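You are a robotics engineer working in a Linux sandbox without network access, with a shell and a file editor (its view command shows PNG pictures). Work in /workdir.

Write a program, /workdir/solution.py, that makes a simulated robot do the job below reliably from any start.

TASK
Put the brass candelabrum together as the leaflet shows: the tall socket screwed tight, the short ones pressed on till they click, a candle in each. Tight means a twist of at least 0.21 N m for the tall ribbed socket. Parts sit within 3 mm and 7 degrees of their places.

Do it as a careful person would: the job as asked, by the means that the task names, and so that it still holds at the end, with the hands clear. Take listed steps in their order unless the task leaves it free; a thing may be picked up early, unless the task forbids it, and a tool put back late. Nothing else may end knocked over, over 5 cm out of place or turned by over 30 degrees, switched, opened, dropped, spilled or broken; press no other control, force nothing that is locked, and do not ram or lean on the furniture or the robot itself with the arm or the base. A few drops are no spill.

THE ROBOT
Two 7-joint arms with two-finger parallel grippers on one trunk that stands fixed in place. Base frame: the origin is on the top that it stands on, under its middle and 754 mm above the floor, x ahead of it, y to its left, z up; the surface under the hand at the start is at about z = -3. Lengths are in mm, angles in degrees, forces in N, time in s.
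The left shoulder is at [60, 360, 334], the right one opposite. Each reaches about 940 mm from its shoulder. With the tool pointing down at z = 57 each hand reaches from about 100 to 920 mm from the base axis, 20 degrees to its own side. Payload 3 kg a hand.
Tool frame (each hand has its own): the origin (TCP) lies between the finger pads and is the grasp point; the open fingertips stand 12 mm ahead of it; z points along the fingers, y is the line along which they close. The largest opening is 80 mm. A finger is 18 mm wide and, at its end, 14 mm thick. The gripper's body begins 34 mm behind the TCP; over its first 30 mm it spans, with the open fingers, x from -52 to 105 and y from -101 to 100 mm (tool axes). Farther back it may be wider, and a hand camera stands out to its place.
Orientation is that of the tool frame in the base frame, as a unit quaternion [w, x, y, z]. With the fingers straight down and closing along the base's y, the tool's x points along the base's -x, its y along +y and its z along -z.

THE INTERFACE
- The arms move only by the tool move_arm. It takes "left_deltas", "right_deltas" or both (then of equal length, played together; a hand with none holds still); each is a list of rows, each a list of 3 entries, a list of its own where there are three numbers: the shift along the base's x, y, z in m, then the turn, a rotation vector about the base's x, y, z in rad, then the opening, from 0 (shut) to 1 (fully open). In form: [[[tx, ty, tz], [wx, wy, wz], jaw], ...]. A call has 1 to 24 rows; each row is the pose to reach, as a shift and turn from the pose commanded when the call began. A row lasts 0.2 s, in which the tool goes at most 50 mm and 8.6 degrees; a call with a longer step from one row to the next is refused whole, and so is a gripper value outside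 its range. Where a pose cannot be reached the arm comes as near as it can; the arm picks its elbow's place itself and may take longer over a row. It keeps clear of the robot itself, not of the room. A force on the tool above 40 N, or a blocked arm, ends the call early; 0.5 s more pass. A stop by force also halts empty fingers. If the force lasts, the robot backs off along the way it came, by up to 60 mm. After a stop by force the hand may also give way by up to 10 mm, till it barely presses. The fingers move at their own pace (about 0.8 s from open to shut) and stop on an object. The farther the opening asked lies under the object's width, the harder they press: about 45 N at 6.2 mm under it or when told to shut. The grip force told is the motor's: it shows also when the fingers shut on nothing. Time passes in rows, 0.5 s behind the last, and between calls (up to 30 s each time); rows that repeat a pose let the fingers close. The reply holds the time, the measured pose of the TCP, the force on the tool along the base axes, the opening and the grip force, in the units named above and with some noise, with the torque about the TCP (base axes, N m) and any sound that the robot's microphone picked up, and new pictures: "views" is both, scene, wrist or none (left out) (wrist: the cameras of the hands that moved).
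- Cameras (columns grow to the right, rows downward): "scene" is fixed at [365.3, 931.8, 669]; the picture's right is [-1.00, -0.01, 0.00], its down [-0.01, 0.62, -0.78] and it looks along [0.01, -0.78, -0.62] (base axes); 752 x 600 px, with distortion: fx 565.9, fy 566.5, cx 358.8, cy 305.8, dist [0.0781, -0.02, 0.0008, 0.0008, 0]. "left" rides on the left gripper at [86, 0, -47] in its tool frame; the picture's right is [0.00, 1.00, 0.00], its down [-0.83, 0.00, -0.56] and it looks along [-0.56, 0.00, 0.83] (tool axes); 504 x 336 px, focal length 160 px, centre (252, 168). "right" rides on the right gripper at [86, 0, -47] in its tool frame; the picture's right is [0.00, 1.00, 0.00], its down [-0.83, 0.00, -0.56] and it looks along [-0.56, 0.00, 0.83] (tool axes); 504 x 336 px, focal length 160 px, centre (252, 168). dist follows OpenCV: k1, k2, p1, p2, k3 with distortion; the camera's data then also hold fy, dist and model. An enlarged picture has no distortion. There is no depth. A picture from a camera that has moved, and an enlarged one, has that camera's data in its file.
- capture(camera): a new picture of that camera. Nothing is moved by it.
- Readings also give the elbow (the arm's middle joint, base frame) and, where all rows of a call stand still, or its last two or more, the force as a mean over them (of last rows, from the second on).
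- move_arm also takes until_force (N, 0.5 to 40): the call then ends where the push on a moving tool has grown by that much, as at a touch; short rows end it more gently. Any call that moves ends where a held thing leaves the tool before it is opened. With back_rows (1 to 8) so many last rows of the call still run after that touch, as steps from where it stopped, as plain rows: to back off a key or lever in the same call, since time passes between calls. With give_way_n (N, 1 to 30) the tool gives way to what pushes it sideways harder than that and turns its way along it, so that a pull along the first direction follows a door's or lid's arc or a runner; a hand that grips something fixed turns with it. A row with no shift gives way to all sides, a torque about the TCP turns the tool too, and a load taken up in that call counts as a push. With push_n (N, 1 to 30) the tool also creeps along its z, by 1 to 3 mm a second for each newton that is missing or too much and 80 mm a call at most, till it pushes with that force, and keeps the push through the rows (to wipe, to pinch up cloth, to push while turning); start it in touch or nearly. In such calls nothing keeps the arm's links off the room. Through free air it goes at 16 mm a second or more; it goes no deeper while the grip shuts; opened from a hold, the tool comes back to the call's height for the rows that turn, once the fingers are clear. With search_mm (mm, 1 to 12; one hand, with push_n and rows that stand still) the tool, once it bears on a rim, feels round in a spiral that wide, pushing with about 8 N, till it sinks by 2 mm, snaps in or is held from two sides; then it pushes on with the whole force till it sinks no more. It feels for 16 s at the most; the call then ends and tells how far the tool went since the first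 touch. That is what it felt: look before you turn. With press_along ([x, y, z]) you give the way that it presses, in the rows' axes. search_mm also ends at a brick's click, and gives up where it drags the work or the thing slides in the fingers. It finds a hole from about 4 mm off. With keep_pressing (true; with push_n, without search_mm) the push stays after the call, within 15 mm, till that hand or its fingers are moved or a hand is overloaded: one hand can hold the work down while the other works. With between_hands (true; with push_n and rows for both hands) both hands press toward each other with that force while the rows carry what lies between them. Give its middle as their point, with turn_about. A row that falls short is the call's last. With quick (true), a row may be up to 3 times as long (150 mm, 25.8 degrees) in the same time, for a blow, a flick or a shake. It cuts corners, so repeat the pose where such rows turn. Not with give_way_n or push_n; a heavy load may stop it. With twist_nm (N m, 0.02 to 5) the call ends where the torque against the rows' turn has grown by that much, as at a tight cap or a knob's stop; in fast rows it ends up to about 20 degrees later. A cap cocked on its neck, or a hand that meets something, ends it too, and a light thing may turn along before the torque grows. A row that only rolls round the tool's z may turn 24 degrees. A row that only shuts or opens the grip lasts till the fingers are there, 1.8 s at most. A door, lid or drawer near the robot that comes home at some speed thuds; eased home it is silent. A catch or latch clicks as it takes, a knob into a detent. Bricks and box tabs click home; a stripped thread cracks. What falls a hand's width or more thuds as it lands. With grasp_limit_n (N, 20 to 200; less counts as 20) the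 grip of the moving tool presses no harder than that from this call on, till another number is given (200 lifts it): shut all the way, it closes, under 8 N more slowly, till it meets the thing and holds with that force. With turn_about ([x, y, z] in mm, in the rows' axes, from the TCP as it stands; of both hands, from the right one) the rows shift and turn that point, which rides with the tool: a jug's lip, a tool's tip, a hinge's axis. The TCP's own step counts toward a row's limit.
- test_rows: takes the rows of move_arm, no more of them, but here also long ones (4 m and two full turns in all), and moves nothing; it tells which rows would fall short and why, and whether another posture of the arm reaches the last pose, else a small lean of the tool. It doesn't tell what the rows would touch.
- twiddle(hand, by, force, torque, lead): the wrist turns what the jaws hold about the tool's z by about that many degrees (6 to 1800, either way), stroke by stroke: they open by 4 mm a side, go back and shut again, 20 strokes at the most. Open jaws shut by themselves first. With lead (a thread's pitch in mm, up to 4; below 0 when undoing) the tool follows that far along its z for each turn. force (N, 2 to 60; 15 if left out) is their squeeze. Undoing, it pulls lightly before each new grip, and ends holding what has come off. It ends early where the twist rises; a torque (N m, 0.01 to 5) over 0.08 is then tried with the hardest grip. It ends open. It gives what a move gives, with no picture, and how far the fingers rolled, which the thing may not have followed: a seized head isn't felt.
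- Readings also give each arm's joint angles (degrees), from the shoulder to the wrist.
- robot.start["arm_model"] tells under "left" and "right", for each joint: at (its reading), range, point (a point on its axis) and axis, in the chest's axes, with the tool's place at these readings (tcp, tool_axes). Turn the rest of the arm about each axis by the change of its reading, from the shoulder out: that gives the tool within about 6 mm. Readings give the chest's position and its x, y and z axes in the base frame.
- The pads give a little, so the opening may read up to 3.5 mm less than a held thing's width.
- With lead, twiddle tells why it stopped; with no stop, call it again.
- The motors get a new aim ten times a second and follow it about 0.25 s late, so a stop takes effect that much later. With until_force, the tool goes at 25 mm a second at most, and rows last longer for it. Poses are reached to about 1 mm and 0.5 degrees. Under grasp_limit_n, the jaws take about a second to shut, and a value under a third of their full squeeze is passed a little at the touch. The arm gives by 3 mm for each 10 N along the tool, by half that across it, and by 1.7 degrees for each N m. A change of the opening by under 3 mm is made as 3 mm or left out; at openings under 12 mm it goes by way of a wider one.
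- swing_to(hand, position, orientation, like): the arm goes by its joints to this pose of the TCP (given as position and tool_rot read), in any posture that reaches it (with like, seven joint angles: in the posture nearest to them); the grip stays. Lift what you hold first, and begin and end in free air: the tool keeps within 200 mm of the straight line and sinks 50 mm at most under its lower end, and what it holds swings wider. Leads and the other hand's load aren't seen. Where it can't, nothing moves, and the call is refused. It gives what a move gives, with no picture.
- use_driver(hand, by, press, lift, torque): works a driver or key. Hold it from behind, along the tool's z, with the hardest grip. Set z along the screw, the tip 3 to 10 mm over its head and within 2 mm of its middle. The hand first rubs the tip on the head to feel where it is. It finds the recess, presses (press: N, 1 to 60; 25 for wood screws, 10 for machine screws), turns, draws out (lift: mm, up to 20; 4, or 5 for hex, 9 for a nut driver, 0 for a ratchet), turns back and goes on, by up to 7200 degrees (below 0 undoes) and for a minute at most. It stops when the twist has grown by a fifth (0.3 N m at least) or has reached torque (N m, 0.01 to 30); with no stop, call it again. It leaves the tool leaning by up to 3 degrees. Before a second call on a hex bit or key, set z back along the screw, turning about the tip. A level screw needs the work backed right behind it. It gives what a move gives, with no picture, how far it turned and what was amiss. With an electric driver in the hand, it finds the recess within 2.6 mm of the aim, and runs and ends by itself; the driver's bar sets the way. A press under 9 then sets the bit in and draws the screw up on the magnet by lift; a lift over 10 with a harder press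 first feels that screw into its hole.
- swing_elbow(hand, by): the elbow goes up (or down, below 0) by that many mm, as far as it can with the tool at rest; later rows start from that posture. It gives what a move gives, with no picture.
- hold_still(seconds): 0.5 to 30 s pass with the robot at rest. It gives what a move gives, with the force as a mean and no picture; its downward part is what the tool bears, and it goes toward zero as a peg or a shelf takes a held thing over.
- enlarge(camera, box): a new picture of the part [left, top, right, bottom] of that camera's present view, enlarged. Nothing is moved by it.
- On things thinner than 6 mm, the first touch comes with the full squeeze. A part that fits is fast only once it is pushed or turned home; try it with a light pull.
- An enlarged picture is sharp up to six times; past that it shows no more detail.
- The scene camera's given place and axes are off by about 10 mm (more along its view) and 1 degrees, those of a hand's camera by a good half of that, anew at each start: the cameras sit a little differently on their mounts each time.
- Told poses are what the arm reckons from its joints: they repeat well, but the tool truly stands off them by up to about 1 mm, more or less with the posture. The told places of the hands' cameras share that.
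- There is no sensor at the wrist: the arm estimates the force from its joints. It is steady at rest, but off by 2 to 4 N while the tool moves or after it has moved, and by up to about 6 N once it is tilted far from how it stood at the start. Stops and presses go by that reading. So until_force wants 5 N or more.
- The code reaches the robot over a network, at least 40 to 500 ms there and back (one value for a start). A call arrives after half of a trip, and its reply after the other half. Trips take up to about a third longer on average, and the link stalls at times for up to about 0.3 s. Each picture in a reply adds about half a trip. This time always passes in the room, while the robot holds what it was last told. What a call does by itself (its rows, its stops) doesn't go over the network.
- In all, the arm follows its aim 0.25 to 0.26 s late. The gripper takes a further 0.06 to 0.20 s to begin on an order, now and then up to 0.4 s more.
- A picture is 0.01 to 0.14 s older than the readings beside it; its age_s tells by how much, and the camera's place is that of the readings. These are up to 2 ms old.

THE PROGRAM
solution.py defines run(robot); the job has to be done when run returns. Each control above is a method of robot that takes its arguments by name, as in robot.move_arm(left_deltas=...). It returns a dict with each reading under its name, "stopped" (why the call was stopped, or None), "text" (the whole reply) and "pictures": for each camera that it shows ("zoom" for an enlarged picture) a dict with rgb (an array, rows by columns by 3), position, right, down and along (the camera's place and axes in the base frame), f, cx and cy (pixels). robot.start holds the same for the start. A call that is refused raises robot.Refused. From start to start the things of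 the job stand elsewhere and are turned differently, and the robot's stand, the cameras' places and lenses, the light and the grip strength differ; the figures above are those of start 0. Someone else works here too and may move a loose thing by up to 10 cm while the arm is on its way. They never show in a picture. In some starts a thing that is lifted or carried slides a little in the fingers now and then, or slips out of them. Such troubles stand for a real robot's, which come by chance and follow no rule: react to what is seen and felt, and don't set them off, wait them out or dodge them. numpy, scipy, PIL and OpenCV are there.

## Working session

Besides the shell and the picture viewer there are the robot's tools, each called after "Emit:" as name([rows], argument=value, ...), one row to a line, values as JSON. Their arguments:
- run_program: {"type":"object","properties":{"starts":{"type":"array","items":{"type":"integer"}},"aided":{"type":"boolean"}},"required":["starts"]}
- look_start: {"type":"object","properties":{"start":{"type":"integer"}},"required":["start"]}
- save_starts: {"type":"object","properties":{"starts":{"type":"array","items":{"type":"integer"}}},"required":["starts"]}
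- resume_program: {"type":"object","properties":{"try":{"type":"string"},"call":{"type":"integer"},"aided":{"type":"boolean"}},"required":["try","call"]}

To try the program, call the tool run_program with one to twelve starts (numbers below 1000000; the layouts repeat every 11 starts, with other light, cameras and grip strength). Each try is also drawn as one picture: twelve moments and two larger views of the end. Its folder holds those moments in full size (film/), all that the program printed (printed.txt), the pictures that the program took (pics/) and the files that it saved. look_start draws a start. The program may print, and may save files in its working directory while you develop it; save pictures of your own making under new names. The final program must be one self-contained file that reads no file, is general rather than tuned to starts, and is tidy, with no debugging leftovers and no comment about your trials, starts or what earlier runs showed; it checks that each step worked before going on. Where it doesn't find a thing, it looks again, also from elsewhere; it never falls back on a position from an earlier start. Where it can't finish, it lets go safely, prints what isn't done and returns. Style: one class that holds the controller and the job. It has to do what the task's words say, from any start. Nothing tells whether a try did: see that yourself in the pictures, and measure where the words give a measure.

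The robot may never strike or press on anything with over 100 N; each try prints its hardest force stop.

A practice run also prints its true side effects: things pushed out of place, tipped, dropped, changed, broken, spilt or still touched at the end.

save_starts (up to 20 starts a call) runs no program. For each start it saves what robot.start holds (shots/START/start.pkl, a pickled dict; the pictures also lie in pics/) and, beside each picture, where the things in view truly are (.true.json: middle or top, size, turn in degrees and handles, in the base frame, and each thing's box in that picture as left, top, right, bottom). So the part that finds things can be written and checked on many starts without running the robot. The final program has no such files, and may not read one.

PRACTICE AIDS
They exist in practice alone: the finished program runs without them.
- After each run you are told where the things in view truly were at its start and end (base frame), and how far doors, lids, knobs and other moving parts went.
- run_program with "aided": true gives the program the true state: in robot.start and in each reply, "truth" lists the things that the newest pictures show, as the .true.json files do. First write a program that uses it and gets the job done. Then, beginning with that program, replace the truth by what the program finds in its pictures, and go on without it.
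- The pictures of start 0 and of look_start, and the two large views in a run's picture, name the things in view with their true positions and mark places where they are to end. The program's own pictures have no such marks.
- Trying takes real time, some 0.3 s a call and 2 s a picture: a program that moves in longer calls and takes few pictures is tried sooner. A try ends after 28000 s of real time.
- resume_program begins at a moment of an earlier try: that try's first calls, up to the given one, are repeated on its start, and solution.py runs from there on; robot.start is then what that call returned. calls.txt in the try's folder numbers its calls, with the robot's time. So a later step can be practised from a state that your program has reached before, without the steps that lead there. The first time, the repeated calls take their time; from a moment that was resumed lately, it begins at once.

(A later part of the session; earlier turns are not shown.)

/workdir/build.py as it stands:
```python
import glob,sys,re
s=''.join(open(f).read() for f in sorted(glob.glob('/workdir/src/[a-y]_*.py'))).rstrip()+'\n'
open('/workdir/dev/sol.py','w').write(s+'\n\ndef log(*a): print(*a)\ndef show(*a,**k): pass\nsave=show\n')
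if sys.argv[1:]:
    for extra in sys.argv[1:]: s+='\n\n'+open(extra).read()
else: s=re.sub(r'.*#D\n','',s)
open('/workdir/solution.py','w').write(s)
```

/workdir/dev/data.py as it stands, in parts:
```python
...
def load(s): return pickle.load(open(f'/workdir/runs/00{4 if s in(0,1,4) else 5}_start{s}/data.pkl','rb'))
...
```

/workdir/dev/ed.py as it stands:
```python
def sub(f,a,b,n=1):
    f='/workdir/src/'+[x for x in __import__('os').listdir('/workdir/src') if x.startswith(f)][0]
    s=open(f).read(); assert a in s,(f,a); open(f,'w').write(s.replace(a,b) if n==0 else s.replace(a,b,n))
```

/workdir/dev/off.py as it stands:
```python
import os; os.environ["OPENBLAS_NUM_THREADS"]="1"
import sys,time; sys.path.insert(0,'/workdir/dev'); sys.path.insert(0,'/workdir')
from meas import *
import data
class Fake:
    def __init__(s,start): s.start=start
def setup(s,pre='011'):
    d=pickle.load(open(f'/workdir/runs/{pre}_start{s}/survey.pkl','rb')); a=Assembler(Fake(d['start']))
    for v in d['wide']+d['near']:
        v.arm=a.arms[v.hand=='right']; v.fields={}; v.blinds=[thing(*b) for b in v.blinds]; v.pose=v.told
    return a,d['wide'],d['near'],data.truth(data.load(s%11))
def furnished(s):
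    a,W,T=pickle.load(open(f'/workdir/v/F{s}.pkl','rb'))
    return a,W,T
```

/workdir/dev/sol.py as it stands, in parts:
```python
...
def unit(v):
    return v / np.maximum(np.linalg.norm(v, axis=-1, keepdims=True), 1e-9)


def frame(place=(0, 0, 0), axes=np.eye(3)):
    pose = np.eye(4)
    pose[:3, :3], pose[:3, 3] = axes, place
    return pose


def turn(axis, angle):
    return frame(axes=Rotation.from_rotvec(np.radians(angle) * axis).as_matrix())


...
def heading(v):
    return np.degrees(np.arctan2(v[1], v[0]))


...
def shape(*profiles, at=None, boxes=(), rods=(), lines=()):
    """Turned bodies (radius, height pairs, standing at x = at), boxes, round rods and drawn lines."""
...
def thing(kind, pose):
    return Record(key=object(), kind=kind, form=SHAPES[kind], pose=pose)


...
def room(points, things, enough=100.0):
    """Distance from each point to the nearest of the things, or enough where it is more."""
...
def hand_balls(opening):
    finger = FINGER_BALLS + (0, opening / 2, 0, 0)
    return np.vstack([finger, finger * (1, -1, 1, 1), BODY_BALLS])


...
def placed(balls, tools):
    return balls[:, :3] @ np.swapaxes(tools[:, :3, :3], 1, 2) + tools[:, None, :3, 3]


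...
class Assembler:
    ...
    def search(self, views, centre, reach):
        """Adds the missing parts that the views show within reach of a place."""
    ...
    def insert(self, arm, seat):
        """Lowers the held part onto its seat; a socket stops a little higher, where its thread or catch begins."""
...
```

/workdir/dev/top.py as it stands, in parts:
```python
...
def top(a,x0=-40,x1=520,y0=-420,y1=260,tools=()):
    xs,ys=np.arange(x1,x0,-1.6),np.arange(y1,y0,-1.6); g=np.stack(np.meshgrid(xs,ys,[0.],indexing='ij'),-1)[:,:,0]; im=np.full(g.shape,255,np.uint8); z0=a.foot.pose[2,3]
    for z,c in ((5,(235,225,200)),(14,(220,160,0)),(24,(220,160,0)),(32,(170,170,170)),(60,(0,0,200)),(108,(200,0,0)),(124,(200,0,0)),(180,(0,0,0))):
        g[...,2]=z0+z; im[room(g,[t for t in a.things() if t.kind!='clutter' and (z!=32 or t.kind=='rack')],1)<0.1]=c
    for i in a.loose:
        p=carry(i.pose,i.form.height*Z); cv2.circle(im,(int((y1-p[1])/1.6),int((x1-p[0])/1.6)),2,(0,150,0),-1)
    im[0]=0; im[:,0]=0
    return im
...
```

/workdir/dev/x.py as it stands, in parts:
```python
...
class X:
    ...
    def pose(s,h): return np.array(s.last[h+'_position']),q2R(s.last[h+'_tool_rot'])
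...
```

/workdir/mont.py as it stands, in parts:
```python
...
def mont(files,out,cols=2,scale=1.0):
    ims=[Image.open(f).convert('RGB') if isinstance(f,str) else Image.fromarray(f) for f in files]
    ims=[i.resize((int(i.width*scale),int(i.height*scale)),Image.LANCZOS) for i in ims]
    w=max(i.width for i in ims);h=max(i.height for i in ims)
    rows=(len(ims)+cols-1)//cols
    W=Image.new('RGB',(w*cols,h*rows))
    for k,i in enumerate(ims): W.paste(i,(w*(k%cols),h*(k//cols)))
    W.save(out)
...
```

```bash
cd /workdir; cat > dev/p1.py <<'E'
import sys,pickle,re; sys.path.insert(0,'/workdir/dev')
from sol import *
np.set_printoptions(precision=1,suppress=True,linewidth=200,legacy='1.25')
O=pickle.load(open('/workdir/runs/015_start8/probe.pkl','rb'))
fx=[thing('post',np.eye(4)),thing('arm base',frame((60,360,0))),thing('arm base',frame((60,-360,0)))]
balls=hand_balls(50); R={}
D=[]
for name,f,course,T,e,J,model in O:
    key=('post' if f==0 else 'own' if (f==1)==(name=='left') else 'other')
    if e:
        m=re.search(r'\(row (\d+): (.*?); short by ([\d.]+)',e[0]); row=int(m[1])-7; why=m[2]; sh=float(m[3])
        if row<0: R.setdefault(key+' early '+why,[]).append((row,sh)); continue
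    else: row=len(T)-1; why='none'; sh=0
    P=placed(balls,T[row:row+1])[0]; g=room(P,[fx[f]],200)-balls[:,3]; i=g.argmin()
    R.setdefault(key+' '+why,[]).append((round(g[i]),*balls[i,:3].astype(int),'@',*(P[i]-fx[f].pose[:3,3]).astype(int)))
    D.append((key,why,f,T,row))
if __name__=='__main__':
  for k,v in sorted(R.items()):
    print(k,len(v), sorted(x[0] for x in v))
    if 'early' not in k: print('    ',*sorted(v)[:3],*sorted(v)[-9:],sep='\n    ')
E
python3 dev/p1.py
```

```text
other early the arm would meet the other arm 14 [-1, -1, -1, -1, -1, -1, -1, -1, -1, -1, -1, -1, -1, -1]
other early the arm would meet the robot's body 2 [-1, -1]
other none 6 [-9, -9, 101, 144, 144, 144]
    
    (-9, 92, -12, -62, '@', 73, 21, 209)
    (-9, 92, 12, -62, '@', 75, -4, 215)
    (101, 0, -88, -49, '@', 105, -184, 105)
    (-9, 92, -12, -62, '@', 73, 21, 209)
    (-9, 92, 12, -62, '@', 75, -4, 215)
    (101, 0, -88, -49, '@', 105, -184, 105)
    (144, 0, 0, -225, '@', 74, -291, 237)
    (144, 0, 0, -135, '@', 66, 345, 154)
    (144, 0, 0, -135, '@', 109, -308, 154)
other the arm would meet the other arm 27 [-6, 5, 6, 10, 10, 12, 16, 20, 22, 24, 24, 29, 31, 31, 32, 33, 34, 34, 34, 36, 36, 37, 38, 40, 42, 42, 49]
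    
    (-6, 0, -88, -49, '@', 22, 74, 196)
    (5, 0, 80, -64, '@', 7, -125, 70)
    (6, 0, 88, -49, '@', 59, -65, 198)
    (34, 0, 0, -135, '@', 81, -140, 242)
    (36, -38, -8, -62, '@', 87, 81, 145)
    (36, 0, 80, -64, '@', 129, 0, 176)
    (37, 0, 0, -135, '@', 1, 166, 260)
    (38, 5, 35, 8, '@', 100, 37, 135)
    (40, 0, -80, -64, '@', 131, 30, 207)
    (42, -38, -8, -62, '@', 134, -26, 93)
    (42, 0, 80, -84, '@', 46, 128, 206)
    (49, 92, -12, -62, '@', 114, -77, 188)
other the arm would meet the robot's body 91 [-5, -2, -1, 0, 5, 5, 5, 7, 8, 8, 8, 8, 12, 13, 13, 14, 15, 15, 15, 15, 16, 16, 16, 16, 16, 17, 17, 17, 17, 18, 19, 19, 19, 19, 19, 19, 20, 20, 20, 20, 21, 21, 21, 21, 21, 21, 22, 22, 22, 22, 22, 23, 23, 23, 23, 23, 23, 23, 23, 24, 24, 24, 24, 24, 24, 25, 25, 25, 26, 26, 26, 26, 26, 26, 26, 26, 27, 27, 27, 27, 28, 28, 28, 28, 29, 30, 31, 31, 32, 34, 34]
    
    (-5, 0, 88, -49, '@', 75, 17, 174)
    (-2, 0, -80, -64, '@', 0, 121, 49)
    (-1, 0, 80, -64, '@', -10, -123, 45)
    (28, 0, -88, -49, '@', 61, -96, 115)
    (28, 0, -88, -49, '@', 64, 90, 142)
    (29, 0, 88, -49, '@', 111, 8, 140)
    (30, 0, 80, -84, '@', 117, 32, 144)
    (31, 0, 80, -84, '@', 89, 83, 159)
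    (31, 5, -35, 8, '@', 102, 26, 97)
    (32, -38, 8, -62, '@', 114, 18, 145)
    (34, -38, 8, -62, '@', 97, -65, 200)
    (34, 0, 80, -64, '@', 121, -40, 137)
own early the arm would meet the other arm 2 [-1, -1]
own joint 4, 6 at its end (1 is at the shoulder) 1 [10]
    
    (10, 92, -12, -62, '@', 37, 104, 85)
    (10, 92, -12, -62, '@', 37, 104, 85)
own none 41 [-9, -8, -8, -8, -7, -7, -7, -7, -7, -7, -6, 85, 97, 98, 121, 122, 122, 125, 129, 129, 131, 132, 136, 137, 138, 138, 139, 143, 144, 144, 144, 144, 144, 144, 144, 144, 144, 144, 144, 144, 144]
    
    (-9, 92, -12, -62, '@', -19, 107, 60)
    (-8, 0, -88, -49, '@', 45, -106, 56)
    (-8, 0, -80, -64, '@', 54, -109, 56)
    (144, 0, 0, -135, '@', 60, 408, 187)
    (144, 0, 0, -135, '@', 75, -405, 112)
    (144, 0, 0, -135, '@', 77, 384, 110)
    (144, 0, 0, -135, '@', 81, -345, 150)
    (144, 0, 0, -135, '@', 84, -435, 169)
    (144, 0, 0, -135, '@', 106, -414, 173)
    (144, 0, 0, -135, '@', 108, 362, 179)
    (144, 0, 0, -135, '@', 124, 347, 143)
    (144, 0, 0, -135, '@', 134, 395, 145)
own the arm would meet the robot's body 39 [-10, -6, -6, -6, -5, -4, -3, -3, -3, -1, 0, 0, 0, 2, 5, 8, 8, 9, 10, 13, 14, 14, 14, 16, 16, 17, 17, 17, 18, 20, 20, 22, 22, 22, 24, 25, 25, 25, 144]
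    
    (-10, 0, -88, -49, '@', 42, 104, 59)
    (-6, 0, -88, -49, '@', 30, -104, 65)
    (-6, 0, -88, -49, '@', 53, 90, 39)
    (20, 0, 88, -49, '@', 113, -16, 66)
    (22, 0, -88, -49, '@', 91, -72, 64)
    (22, 0, 80, -64, '@', 110, -58, 72)
    (22, 5, -35, 8, '@', 102, -15, 40)
    (24, 0, -80, -64, '@', 125, 8, 78)
    (25, 0, 88, -49, '@', 88, 72, 97)
    (25, 0, 88, -49, '@', 107, -44, 88)
    (25, 92, -12, -62, '@', 91, 75, 90)
    (144, 0, 0, -135, '@', 49, -328, 209)
post early the arm would meet the other arm 7 [-1, -1, -1, -1, -1, -1, -1]
post early the arm would meet the robot's body 3 [-1, -1, -1]
post none 108 [-10, -10, -10, -10, -9, -9, -9, -9, -9, -9, -9, -9, -9, -9, -9, -9, -9, -9, -9, -9, -9, -9, -9, -9, -9, -9, -9, -8, -8, -8, -8, -8, -8, -8, -8, -8, -8, -8, -8, -8, -8, -8, -8, -8, -8, -8, -8, -8, -8, -8, -8, -8, -8, -8, -8, -8, -8, -8, -8, -7, -7, -7, -7, -7, -7, -7, -7, -7, -7, -7, -7, -7, -7, -7, -7, -7, -7, -7, -7, -7, -7, -7, -7, -7, -7, -7, -7, -7, -7, -7, -7, -7, -6, -6, -6, -6, -6, -6, -6, -6, -6, -6, -6, -6, -6, -6, -6, -6]
    
    (-10, -38, -8, -62, '@', 13, -10, 190)
    (-10, -38, -8, -62, '@', 87, 7, 83)
    (-10, 0, -80, -84, '@', 94, 2, 108)
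    (-6, 0, -80, -64, '@', 90, 50, 77)
    (-6, 0, -80, -64, '@', 97, 16, 110)
    (-6, 0, -53, -84, '@', 87, 51, 92)
    (-6, 0, -53, -84, '@', 96, 41, 114)
    (-6, 0, -53, -64, '@', 97, 24, 108)
    (-6, 0, 35, 8, '@', 63, -31, 107)
    (-6, 5, 35, 8, '@', 74, -26, 105)
    (-6, 92, -12, -62, '@', 7, 14, 229)
    (-6, 92, 12, -62, '@', 91, -24, 107)
post the arm would meet the other arm 1 [3]
    
    (3, 0, 29, 8, '@', 78, 40, 102)
    (3, 0, 29, 8, '@', 78, 40, 102)
post the arm would meet the robot's body 21 [-9, -9, -9, -9, -8, -8, -7, -7, -6, -6, -5, -5, -5, -4, -4, -3, -3, 1, 6, 13, 17]
    
    (-9, -5, -35, 8, '@', 15, -3, 129)
    (-9, 0, 80, -64, '@', 13, -15, 218)
    (-9, 0, 80, -64, '@', 27, -64, 69)
    (-5, 0, -35, 8, '@', 60, -33, 110)
    (-4, 5, -35, 8, '@', 26, -49, 28)
    (-4, 5, -29, 8, '@', 30, -47, 28)
    (-3, 0, 0, -225, '@', -28, -74, 318)
    (-3, 0, 80, -84, '@', 100, -36, 84)
    (1, 0, 80, -84, '@', 103, -43, 115)
    (6, -38, 8, -62, '@', 63, -42, 136)
    (13, 0, 80, -64, '@', 39, 13, 209)
    (17, 5, 35, 8, '@', 56, 55, 112)
```

```bash
cd /workdir; cat > dev/p2.py <<'E'
from p1 import *
for cx in (0,-10,-20,-30):
  print('cx',cx)
  for key in ('own','other'):
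    for w in ("the arm would meet the robot's body","the arm would meet the other arm"):
        L=[]
        for k,why,f,T,row in D:
            if k==key and why==w:
                P=placed(balls,T[row:row+1])[0]-fx[f].pose[:3,3]; g=np.hypot(P[:,0]-cx,P[:,1])-balls[:,3]; i=g.argmin(); L.append((g[i],P[i,2],heading(P[i]),*balls[i,:3]))
        L=np.array(L)
        if len(L): L=L[L[:,0]<200]; print(' ',key,w[-9:],len(L),np.percentile(L[:,0],[0,10,25,50,75,90,100]))
        if cx==-20 and key=='own' and len(L): print(L[np.argsort(L[:,0])].round().astype(int))
E
cd dev; python3 p2.py
```

```text
cx 0
  own ot's body 38 [ 73.7  85.6  87.9  92.2  96.9  97.8 101.9]
  other ot's body 91 [ 58.8  85.   89.6  94.3  96.7  98.7 105.3]
  other other arm 27 [ 58.6  75.7  86.8  96.2 104.7 108.3 117.2]
cx -10
  own ot's body 38 [ 75.7  91.7  94.2  99.3 103.6 106.1 109.9]
  other ot's body 91 [ 68.6  92.4  97.6 101.3 104.5 107.6 111.8]
  other other arm 27 [ 62.   77.7  94.  102.3 110.9 116.4 127.1]
cx -20
  own ot's body 38 [ 74.9  96.9  99.8 107.3 112.2 114.3 119.8]
[[  75   71 -104   92   12  -62]
 [  80  127  -78   92  -12  -62]
 [  96   80  -71    0  -80  -64]
 [  96   68  -95    0   80  -64]
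 [  97   95   65    0  -80  -84]
 [  97   39   60    0  -88  -49]
 [  98   80   51    0  -80  -64]
 [  98   90   86    0   80  -84]
 [  99   95   64    0  -80  -84]
 [ 100   87   56    0   80  -84]
 [ 101   69   44    0   88  -49]
 [ 101  108  -53    0  -80  -84]
 [ 101   79  -60    0  -80  -64]
 [ 104   64  -75    0  -88  -49]
 [ 105   25   21    6   36    8]
 [ 106   82   38    0   80  -64]
 [ 107   45  -52    6   36    8]
 [ 107   85   67    0  -80  -84]
 [ 107   92  -39    0  -80  -64]
 [ 108  104   26    0  -80  -84]
 [ 108  140   -1   92  -12  -62]
 [ 108   40  -75    0  -88  -49]
 [ 108  135  -37   92  -12  -62]
 [ 108   48  -43    0   88  -49]
 [ 109   89   -6   92  -12  -62]
 [ 109   80   56   92  -12  -62]
 [ 111   72    8    0   88  -49]
 [ 111   97   40    0   88  -49]
 [ 112   46   62    0   88  -49]
 [ 113   87   51   92   12  -62]
 [ 113   99  -40    0  -80  -84]
 [ 113   69    2    0   88  -49]
 [ 114  105   -1    0   80  -84]
 [ 114  101   -4    0   80  -84]
 [ 116   92  -30    0   80  -84]
 [ 116   98    2    0  -80  -84]
 [ 116   88  -22    0   88  -49]
 [ 120   41   -9    6  -36    8]]
  other ot's body 91 [ 78.4  96.6 102.8 109.4 113.5 116.8 121.6]
  other other arm 27 [ 66.5  83.8  98.6 111.4 118.9 126.1 136.9]
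cx -30
  own ot's body 38 [ 75.1 101.1 106.6 114.  120.  124.1 129.7]
  other ot's body 91 [ 84.  100.9 109.8 117.6 122.9 125.5 131.3]
  other other arm 27 [ 71.9  90.6 105.5 117.9 128.1 135.9 146.8]
```

```bash
cd /workdir; python3 - <<'E'
import sys; sys.path.insert(0,'dev')
from ed import sub
sub('b_','''    "post": shape(''','''    "arm guard": shape([(0, 0), (97, 0), (97, 334), (0, 334)]),
    "post": shape(''')
sub('f_','''        self.fixtures += [thing("arm base", frame(arm.model.point[0] * (1, 1, 0))) for arm in self.arms]
''','''        self.fixtures += [thing(kind, frame(arm.model.point[0] * (1, 1, 0)))
                          for arm in self.arms for kind in ("arm base", "arm guard")]
''')
sub('i_','''not in ("table", "tray", "clutter")]''','''not in ("table", "tray", "clutter", "arm guard")]''')
E
python3 build.py dev/dbg.py; cat dev/top.py; cat dev/t6.py; cat dev/data.py; ls v | head -50
```

```text
from off import *
def top(a,x0=-40,x1=520,y0=-420,y1=260,tools=()):
    xs,ys=np.arange(x1,x0,-1.6),np.arange(y1,y0,-1.6); g=np.stack(np.meshgrid(xs,ys,[0.],indexing='ij'),-1)[:,:,0]; im=np.full(g.shape,255,np.uint8); z0=a.foot.pose[2,3]
    for z,c in ((5,(235,225,200)),(14,(220,160,0)),(24,(220,160,0)),(32,(170,170,170)),(60,(0,0,200)),(108,(200,0,0)),(124,(200,0,0)),(180,(0,0,0))):
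        g[...,2]=z0+z; im[room(g,[t for t in a.things() if t.kind!='clutter' and (z!=32 or t.kind=='rack')],1)<0.1]=c
    for i in a.loose:
        p=carry(i.pose,i.form.height*Z); cv2.circle(im,(int((y1-p[1])/1.6),int((x1-p[0])/1.6)),2,(0,150,0),-1)
    im[0]=0; im[:,0]=0
    return im
if __name__=='__main__':
    ims=[]
    for s in range(11):
        a,W,T=furnished(s); a.built+=[thing('arm',a.foot.pose@frame(h*Z)@turn(Z,y)) for h,y in((100,0),(116,90))]; im=top(a); cv2.putText(im,str(s),(5,20),0,.7,(255,0,255),2); ims.append(im); print(s,a.foot.pose[:3,3].round(),round(heading(a.foot.pose[:3,0])),[x for x in T if 'foot' in x['name']][0].get('turn'),end='; ')
    mont.mont(ims,'/workdir/v/a.png',4)
from off import *
sol.log=lambda*a:0
for s in map(int,sys.argv[1:]):
    a,W,N,T=setup(s); t=time.time(); a.find_furniture(W,N); a.search(W,*WORK_AREA)
    P=[(x,min(a.loose,key=lambda i:np.linalg.norm(middle(i)-x['centre']))) for x in T if 'foot' not in x['name']]
    err=[np.linalg.norm(middle(i)-x['centre']) for x,i in P]
    print(s,'%.0fs'%(time.time()-t),'missing',a.missing(),'maxerr %.1f'%max(err),'scores',np.sort([i.score for i in a.loose if i.kind!='candle'])[:4],[(i.kind[:5],round(angle_between(i.pose[:3,2],Z)),x['tilt']) for x,i in P if abs(angle_between(i.pose[:3,2],Z)-x['tilt'])>1.5])
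    for v in W: v.fields={}
    pickle.dump((a,W,T),open(f'/workdir/v/F{s}.pkl','wb'))
import pickle,numpy as np
def load(s): return pickle.load(open(f'/workdir/runs/00{4 if s in(0,1,4) else 5}_start{s}/data.pkl','rb'))
def truth(d):
    T={}
    for t in d['start']['truth']+[t for p in d['pics'] for t in p['truth'] or []]: T[(t['name'],tuple(t['centre']))]=t
    out=[]
    for t in T.values():
        if not any(o['name']==t['name'] and np.linalg.norm(np.subtract(o['centre'],t['centre']))<5 for o in out): out.append(t)
    return out
F0.pkl
F1.pkl
F10.pkl
F2.pkl
F3.pkl
F4.pkl
F5.pkl
F6.pkl
F7.pkl
F8.pkl
F9.pkl
V8.pkl
a.png
b.png
o1.txt
o2.txt
sc0.png
sc1.png
sc2.png
```

```bash
cd /workdir/dev; (python3 t6.py 0 1 2 3 4 5 > ../v/o1.txt &  python3 t6.py 6 7 8 9 10 > ../v/o2.txt; wait); cat ../v/o1.txt ../v/o2.txt;  (python3 t9.py 0 1 2 3 4 5 > ../v/o1.txt &  python3 t9.py 6 7 8 9 10 > ../v/o2.txt; wait); cat ../v/o1.txt ../v/o2.txt; cat > top2.py <<'E'
from top import *
ims=[]
for s in map(int,sys.argv[1:]):
    a,W,T=furnished(s); a.built+=[thing('arm',a.foot.pose@frame(h*Z)@turn(Z,y)) for h,y in((100,0),(116,90))]; im=top(a,y1=600); cv2.putText(im,str(s),(5,20),0,.7,(255,0,255),2); ims.append(im)
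mont.mont(ims,'/workdir/v/a.png',2)
E
python3 top2.py 1 2 4 6
```

```text
0 32s missing [] maxerr 1.3 scores [0.59 0.61 0.61 0.61] []
1 34s missing [] maxerr 1.2 scores [0.55 0.55 0.56 0.57] [('ball', 180, 0)]
2 30s missing [] maxerr 2.8 scores [0.58 0.59 0.6  0.61] []
3 36s missing [] maxerr 1.2 scores [0.56 0.59 0.61 0.61] [('ball', 180, 0)]
4 36s missing [] maxerr 1.7 scores [0.63 0.64 0.64 0.64] []
5 51s missing [] maxerr 138.3 scores [0.56 0.61 0.61 0.62] [('short', 90, 0)]
6 34s missing [] maxerr 1.5 scores [0.55 0.59 0.6  0.62] []
7 38s missing [] maxerr 2.2 scores [0.58 0.6  0.61 0.64] [('ball', 170, 11)]
8 37s missing [] maxerr 2.1 scores [0.59 0.6  0.61 0.62] [('ball', 180, 0), ('pan', 18, 24)]
9 33s missing [] maxerr 1.5 scores [0.57 0.59 0.6  0.6 ] []
10 36s missing [] maxerr 1.6 scores [0.52 0.52 0.54 0.56] []
0 62s tall :[l26 t30 l60 >90][l14 t45 l45 >0]r2 t0 l0 | pan:CLEAR short socket[l17 t15 l75 >90][l27 t52 l52 >90]l8 t55 l35 | short:l12 t30 l60 | short:[l24 t0 w44 >90]l10 t55 l35 | short:[l25 t15 l105 >90]l10 t55 l35
1 53s tall :CLEAR candle[l7 t0 l0 >0][l29 t15 w60 >90][l14 t55 l35 >0]r2 t0 l0 | pan:r12 t25 l25 | pan:[l27 t51 l75 >90]l9 t55 l35 | short:[l26 t15 l105 >90]l11 t45 l45 | short:[l29 t8 w48 >90]l10 t55 l35 | short:NONE [[84.0, -217.0, 11.0]] 5
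2 55s ball:[l24 t15 l75 >90]l9 t55 l35 | tall :[r16 t45 l45 >0]r2 t0 l0 | pan:l13 t35 l35 | pan:[l24 t26 l45 >90]l9 t55 l35 | short:[l26 t15 l75 >90]l14 t55 l35 | short:[l22 t0 l90 >90]l10 t55 l35 | short:[l22 t15 l75 >90]l10 t55 l35 | short:[l25 t0 w44 >90]l10 t45 l45
3 48s tall :[l29 t30 w60 >90][l14 t55 l35 >0]r2 t0 l0 | pan:[l25 t45 l45 >0]r6 t0 l0 | short:l12 t30 l60 | short:[l23 t0 l90 >90]l10 t55 l35 | short:[l26 t30 w44 >90]l9 t55 l35 | short:[l30 t15 w52 >90]r11 t45 l45
4 52s tall :[r26 t15 l90 >90][r15 t45 l45 >0]r3 t0 l0 | pan:NONE [[164.0, 330.0, 5.0], [129.0, -272.0, -2.0]] 9 | pan:NONE [[129.0, -272.0, -2.0]] 9 | short:l14 t38 l52 | short:[l26 t15 l105 >90]l10 t45 l45 | short:[r31 t15 w48 >90]r10 t45 l45
5 37s tall :[l26 t15 l75 >90][l15 t30 l60 >0]r2 t0 l0 | short:l14 t30 l60 | short:[l24 t0 w44 >90]l9 t55 l35 | short:[l24 t15 w44 >90]l10 t55 l35 | short:[l25 t0 w44 >90]l10 t55 l35
6 70s colum:l12 t52 l52 | tall :[r27 t30 l60 >90][l16 t45 l45 >0]r2 t0 l0 | pan:[l27 t52 l52 >90]l9 t55 l35 | pan:NONE [[173.0, 292.0, 9.0]] 9 | short:[r20 t30 l60 >0]r4 t15 l15 | short:[l26 t15 w44 >90]l10 t55 l35 | short:[l26 t15 l105 >90]l10 t45 l45 | short:[l28 t45 w44 >90]r10 t45 l45
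7 45s ball:l14 t42 l52 | tall :[l31 t15 w60 >90][l16 t30 l60 >0]r2 t0 l0 | pan:l12 t35 l35 | pan:NONE [[158.0, 427.0, 9.0], [169.0, 298.0, 8.0]] 10 | pan:NONE [[169.0, 298.0, 8.0]] 9 | short:[l22 t15 l75 >90]l10 t55 l35 | short:[l27 t15 w44 >90]r12 t38 l52
8 47s tall :[r30 t15 l105 >90][l17 t55 l35 >0]l5 t0 l0 | pan:[l26 t45 l45 >0]r7 t0 l0 | short:l12 t38 l52 | short:[l23 t1 l90 >90]l9 t55 l35 | short:[l29 t0 w48 >90]l10 t55 l35 | short:[l31 t45 l135 >90]l11 t55 l35
9 47s ball:l13 t34 l60 | tall :[l27 t15 l75 >90][l15 t45 l45 >0]l3 t0 l0 | pan:r12 t35 l35 | short:l13 t30 l60 | short:[l30 t15 w44 >90][l27 t15 l75 >90][l15 t55 l35 >0]l3 t0 l0 | short:[l26 t30 w44 >90]l9 t55 l35 | short:NONE [[60.0, -232.0, 13.0]] 7
10 55s colum:[l24 t17 l75 >92]l11 t40 l52 | tall :[l32 t45 w60 >90][l14 t55 l35 >0]r2 t0 l0 | pan:l12 t35 l35 | pan:[l26 t52 l52 >0]r6 t0 l0 | short:[r23 t30 l60 >0]r5 t25 l25 | short:[l25 t0 w44 >90]l10 t55 l35 | short:[l28 t30 w44 >90]l10 t55 l35 | short:[r37 t30 w48 >90]l11 t45 l45
```

View /workdir/v/a.png

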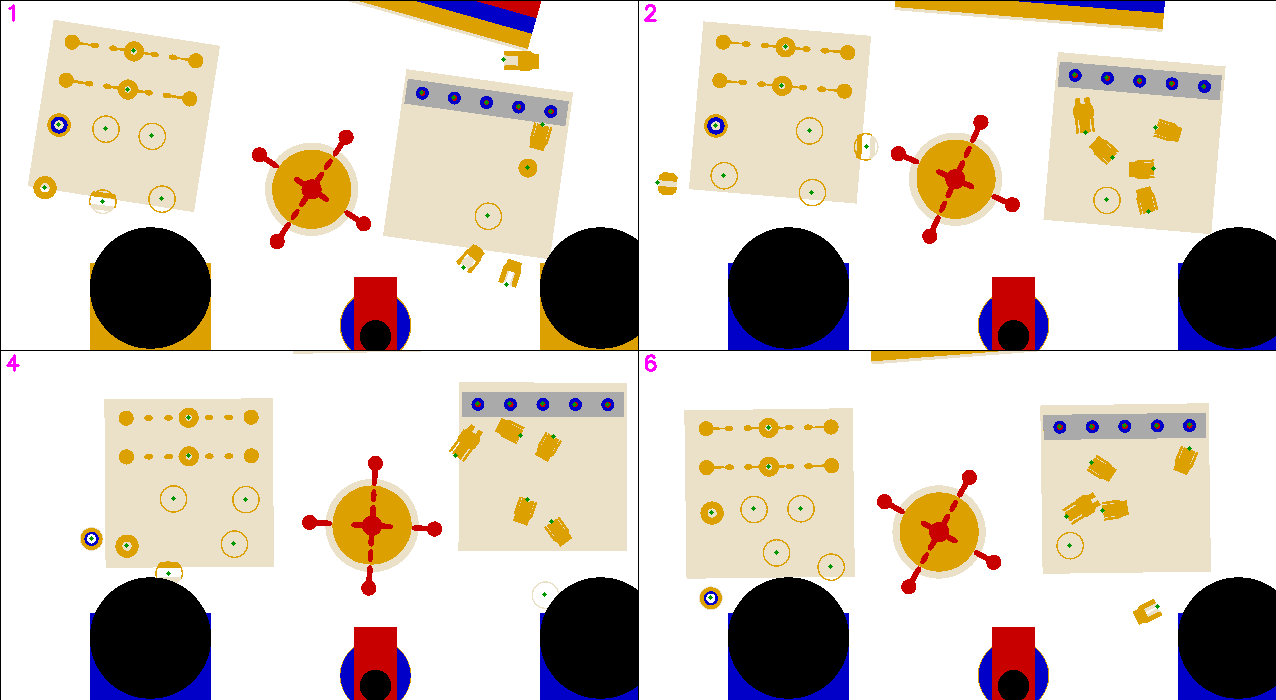

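```bash
cd /workdir/dev; cat > p2.py <<'E'
from p1 import *
L=[]
for k,why,f,T,row in D:
    if k!='post' and why!='none' and row>0:
        P=placed(balls,T[row:row+1])[0]-fx[f].pose[:3,3]; g=np.hypot(P[:,0],P[:,1])-balls[:,3]; i=g.argmin(); d=-unit(P[i]*(1,1,0))@T[row,:3,:3]
        if g[i]<200: L.append((*np.abs(balls[i,:3]).round(),round(g[i]),round(P[i,2]),round(heading(P[i])),k[:3],why[-4:],d.round(1).tolist()))
for l in sorted(L): print(*l)
print([e for *_,e,J,m in O if e][5:8])
E
python3 p2.py | sed 's/\.0 / /g' | cut -c1-700
```

```text
0 0 135 107 242 -60 oth  arm [-0.9, 0.4, -0.0]
0 0 225 70 217 69 oth body [0.2, -0.9, -0.3]
0 0 225 70 221 52 oth body [-0.1, -0.9, -0.5]
0 0 225 74 226 28 oth body [-0.1, 0.9, -0.5]
0 0 225 75 230 22 oth body [-0.0, 0.9, -0.4]
0 0 225 84 300 -12 oth  arm [0.5, 0.7, -0.6]
0 0 225 89 239 -61 oth  arm [-0.5, 0.8, -0.2]
0 0 225 89 244 3 oth body [-1.0, 0.2, -0.0]
0 0 225 90 224 -13 oth body [1.0, 0.2, -0.2]
0 0 225 97 219 81 oth body [0.1, 1.0, -0.2]
0 0 225 98 218 13 oth body [-0.3, 0.9, -0.1]
0 0 225 99 237 67 oth body [-0.7, 0.7, -0.0]
0 0 225 101 334 7 oth  arm [0.5, -0.8, -0.3]
0 0 225 107 307 11 oth  arm [0.8, -0.1, -0.6]
0 80 64 84 80 51 own body [0.4, -0.9, 0.0]
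0 80 64 88 80 -71 own body [0.8, -0.5, 0.1]
0 80 64 90 79 -60 own body [0.8, -0.6, 0.1]
0 80 64 91 92 -39 own body [0.3, -1.0, 0.0]
0 80 64 93 83 10 oth body [0.9, 0.4, 0.2]
0 80 64 93 88 25 oth  arm [0.9, 0.5, 0.2]
0 80 64 94 70 84 own body [0.8, 0.6, 0.0]
0 80 64 95 95 14 oth body [-1.0, 0.2, 0.2]
0 80 64 96 68 -95 own body [-0.8, 0.6, 0.0]
0 80 64 96 84 37 oth body [-0.9, -0.3, 0.0]
0 80 64 96 85 41 oth body [0.9, -0.4, 0.2]
0 80 64 96 96 -10 oth body [0.3, -1.0, 0.0]
0 80 64 96 104 33 oth body [-0.7, -0.7, 0.1]
0 80 64 96 119 77 oth body [-0.7, -0.7, 0.1]
0 80 64 97 43 89 oth body [-0.9, -0.4, 0.3]
0 80 64 97 46 -95 oth body [-0.8, 0.6, 0.2]
0 80 64 98 66 64 own body [-0.5, -0.9, -0.0]
0 80 64 98 68 52 oth body [0.6, 0.8, 0.1]
0 80 64 99 90 -29 oth body [-0.9, 0.3, 0.0]
0 80 64 99 118 -71 oth body [-0.8, 0.5, 0.2]
0 80 64 100 182 17 oth  arm [0.8, -0.6, 0.1]
0 80 64 101 137 -18 oth body [-0.9, 0.5, 0.1]
0 80 84 75 202 71 oth  arm [0.3, 1.0, -0.2]
0 80 84 86 128 38 oth body [0.8, 0.6, -0.0]
0 80 84 87 87 56 own body [0.5, 0.8, -0.0]
0 80 84 87 95 65 own body [-0.6, -0.8, -0.2]
0 80 84 88 87 -24 oth body [-0.1, -1.0, -0.1]
0 80 84 88 95 64 own body [0.2, -1.0, -0.1]
0 80 84 88 108 -53 own body [-0.5, -0.9, -0.0]
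0 80 84 88 174 -60 oth  arm [-0.1, -0.9, -0.3]
0 80 84 88 213 10 oth  arm [0.8, -0.6, -0.0]
0 80 84 89 104 26 own body [0.3, -1.0, -0.0]
0 80 84 89 105 -41 oth body [-0.0, -1.0, -0.1]
0 80 84 90 101 57 oth body [-0.0, 1.0, -0.0]
0 80 84 93 104 -20 oth body [-0.4, 0.9, -0.0]
0 80 84 93 120 28 oth body [-0.6, -0.8, -0.1]
0 80 84 94 66 95 oth body [-0.9, -0.4, -0.0]
0 80 84 94 101 -4 own body [-0.1, 1.0, -0.0]
0 80 84 94 105 -1 own body [-0.2, 1.0, -0.0]
0 80 84 94 118 36 oth body [0.5, -0.9, -0.1]
0 80 84 95 111 52 oth body [0.1, -1.0, -0.0]
0 80 84 95 145 15 oth body [-0.4, 0.9, -0.3]
0 80 84 96 98 2 own body [-0.4, -0.9, -0.1]
0 80 84 96 99 -75 oth body [0.6, -0.8, -0.2]
0 80 84 96 103 -23 oth body [-0.5, 0.9, -0.1]
0 80 84 96 154 21 oth  arm [-0.1, 1.0, -0.1]
0 80 84 96 159 43 oth body [-0.7, 0.6, -0.4]
0 80 84 97 88 -4 oth body [-0.3, -0.9, -0.2]
0 80 84 97 99 -40 own body [0.3, -1.0, 0.0]
0 80 84 97 114 -32 oth body [0.4, -0.9, 0.0]
0 80 84 98 92 -30 own body [-0.5, 0.9, -0.0]
0 80 84 98 97 -58 oth body [-0.3, 1.0, -0.0]
0 80 84 98 100 -34 oth body [0.5, -0.8, -0.2]
0 80 84 98 105 1 oth body [-0.9, -0.5, -0.0]
0 80 84 98 106 -34 oth body [0.4, 0.9, -0.1]
0 80 84 99 96 18 oth body [-0.6, 0.8, -0.3]
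0 80 84 103 96 -50 oth body [0.8, -0.6, -0.1]
0 80 84 105 115 62 oth body [0.8, 0.6, -0.2]
0 80 84 109 206 70 oth  arm [0.6, 0.7, -0.3]
0 88 49 59 174 13 oth body [-0.0, 1.0, 0.1]
0 88 49 59 197 73 oth  arm [0.2, -1.0, 0.2]
0 88 49 70 198 -48 oth  arm [-0.5, 0.8, 0.1]
0 88 49 77 222 -9 oth body [-0.5, 0.7, 0.5]
0 88 49 85 69 44 own body [-0.0, 1.0, 0.0]
0 88 49 86 39 60 own body [0.4, -0.9, 0.3]
0 88 49 89 67 38 own body [-0.5, 0.9, 0.1]
0 88 49 89 217 -34 oth body [0.1, 0.7, 0.7]
0 88 49 91 72 8 own body [0.2, 1.0, 0.0]
0 88 49 92 68 9 oth body [-0.0, -1.0, 0.1]
0 88 49 92 142 54 oth body [0.1, -1.0, 0.2]
0 88 49 93 48 -43 own body [0.6, 0.4, 0.7]
0 88 49 93 69 2 own body [0.1, 0.9, 0.4]
0 88 49 93 140 4 oth body [0.2, 1.0, 0.1]
0 88 49 94 69 35 oth body [0.1, 1.0, 0.0]
0 88 49 94 86 -33 oth body [-0.1, 1.0, 0.3]
0 88 49 94 95 8 oth body [0.2, 1.0, 0.2]
0 88 49 95 97 40 own body [-0.0, 0.8, 0.5]
0 88 49 95 99 39 oth body [-0.1, -0.9, 0.3]
0 88 49 95 110 55 oth body [-0.1, -0.9, 0.4]
0 88 49 96 91 -56 oth body [0.2, 0.9, 0.4]
0 88 49 96 115 -57 oth body [0.2, -0.9, 0.5]
0 88 49 97 64 -75 own body [0.4, -0.7, 0.6]
0 88 49 97 88 -22 own body [0.2, 0.7, 0.6]
0 88 49 100 68 -2 oth body [-0.8, -0.5, 0.4]
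0 88 49 100 92 93 oth body [-0.8, -0.4, 0.4]
0 88 49 102 46 62 own body [0.5, 0.9, 0.2]
0 88 49 106 194 15 oth  arm [-0.5, -0.9, 0.2]
6 36 8 86 25 21 own body [0.5, 0.2, 0.8]
6 36 8 93 45 -52 own body [0.5, 0.3, 0.8]
6 36 8 100 41 -9 own body [0.3, -0.7, 0.7]
6 36 8 102 98 15 oth body [0.7, -0.3, 0.7]
6 36 8 103 135 21 oth  arm [0.6, 0.5, 0.6]
38 8 62 69 186 -44 oth body [-1.0, -0.1, 0.1]
38 8 62 91 203 78 oth body [-0.9, 0.2, 0.5]
38 8 62 94 96 -9 oth body [-1.0, -0.0, 0.1]
38 8 62 94 121 -59 oth body [-1.0, 0.2, 0.1]
38 8 62 95 94 -63 oth body [-1.0, -0.1, 0.1]
38 8 62 96 145 9 oth body [-0.9, 0.5, 0.1]
38 8 62 96 190 -77 oth  arm [-1.0, 0.1, 0.1]
38 8 62 97 93 -29 oth body [-1.0, -0.2, 0.1]
38 8 62 97 172 -67 oth  arm [-1.0, 0.2, -0.0]
38 8 62 97 200 -34 oth body [-0.7, 0.5, 0.4]
38 8 62 98 95 -45 oth body [-0.9, 0.3, 0.2]
38 8 62 99 97 -35 oth body [-0.8, -0.5, 0.1]
38 8 62 99 102 -26 oth body [-0.9, -0.1, 0.4]
38 8 62 100 146 43 oth  arm [-1.0, -0.0, 0.1]
38 8 62 102 201 36 oth  arm [-0.7, 0.6, 0.2]
38 8 62 117 94 -11 oth  arm [-0.9, -0.4, 0.1]
38 8 82 89 102 3 oth body [-1.0, 0.1, -0.0]
38 8 82 93 102 -7 oth body [-1.0, 0.0, -0.0]
38 8 82 108 210 83 oth  arm [-1.0, 0.1, -0.0]
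92 12 62 74 127 -78 own body [0.6, -0.5, 0.6]
92 12 62 76 210 -107 oth  arm [0.4, 0.9, 0.1]
92 12 62 78 71 -104 own body [0.6, 0.8, 0.1]
92 12 62 81 93 -36 oth  arm [0.5, 0.8, 0.0]
92 12 62 81 163 87 oth body [0.8, -0.6, 0.1]
92 12 62 84 154 56 oth body [0.7, -0.7, 0.1]
92 12 62 85 97 -11 oth body [0.6, 0.8, 0.0]
92 12 62 85 102 -18 oth body [0.6, 0.8, -0.1]
92 12 62 85 114 -3 oth body [0.7, 0.7, 0.1]
92 12 62 86 218 -23 oth  arm [0.8, -0.5, 0.4]
92 12 62 88 82 -45 oth body [0.7, 0.7, 0.0]
92 12 62 88 88 -17 oth body [0.7, 0.7, 0.0]
92 12 62 88 98 6 oth body [0.9, -0.4, 0.1]
92 12 62 88 121 69 oth body [0.8, -0.3, 0.5]
92 12 62 88 140 -1 own body [0.5, -0.5, 0.7]
92 12 62 89 89 -6 own body [0.7, -0.7, -0.0]
92 12 62 89 126 15 oth body [0.9, -0.0, 0.4]
92 12 62 90 95 0 oth body [0.9, 0.5, 0.1]
92 12 62 90 105 34 oth body [0.6, 0.8, -0.0]
92 12 62 91 85 -17 oth body [1.0, -0.1, -0.0]
92 12 62 91 85 70 own der) [0.9, -0.5, -0.0]
92 12 62 91 135 -37 own body [0.4, -0.5, 0.8]
92 12 62 92 101 -71 oth body [0.2, 1.0, 0.2]
92 12 62 93 96 64 oth body [0.9, 0.4, 0.0]
92 12 62 94 78 43 oth body [0.9, -0.4, -0.0]
92 12 62 95 83 -32 oth body [0.9, 0.5, 0.0]
92 12 62 95 93 38 oth body [0.2, 1.0, 0.1]
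92 12 62 95 195 93 oth  arm [0.5, -0.9, 0.0]
92 12 62 97 80 56 own body [1.0, -0.2, -0.0]
92 12 62 97 90 40 own body [1.0, 0.0, -0.0]
92 12 62 101 135 -39 own body [0.5, -0.8, 0.2]
92 12 62 117 189 -34 oth  arm [0.6, -0.8, -0.3]
[["row 13 (row 13: the arm would meet the robot's body; short by 4 mm and 0 degrees; no clear posture reaches the last pose from here; it does with the tool turned by [-29.0, -1.0, -9.0] degrees about the base axes)"], ["row 23, 24 (row 23: the arm would meet the robot's body; short by 3 mm and 0 degrees; no clear posture reaches the last pose from here; it does with the tool turned by [-14.0, 5.0, 1.0] degrees about the base axes)"], ["row 24 (row 24: the arm would meet the robot's body; short by 4 mm and 0 degrees; no clear posture reaches the last pose from here; it does with the tool turned by [16.0, 23.0, -12.0] degrees about the base axes)"]]
```

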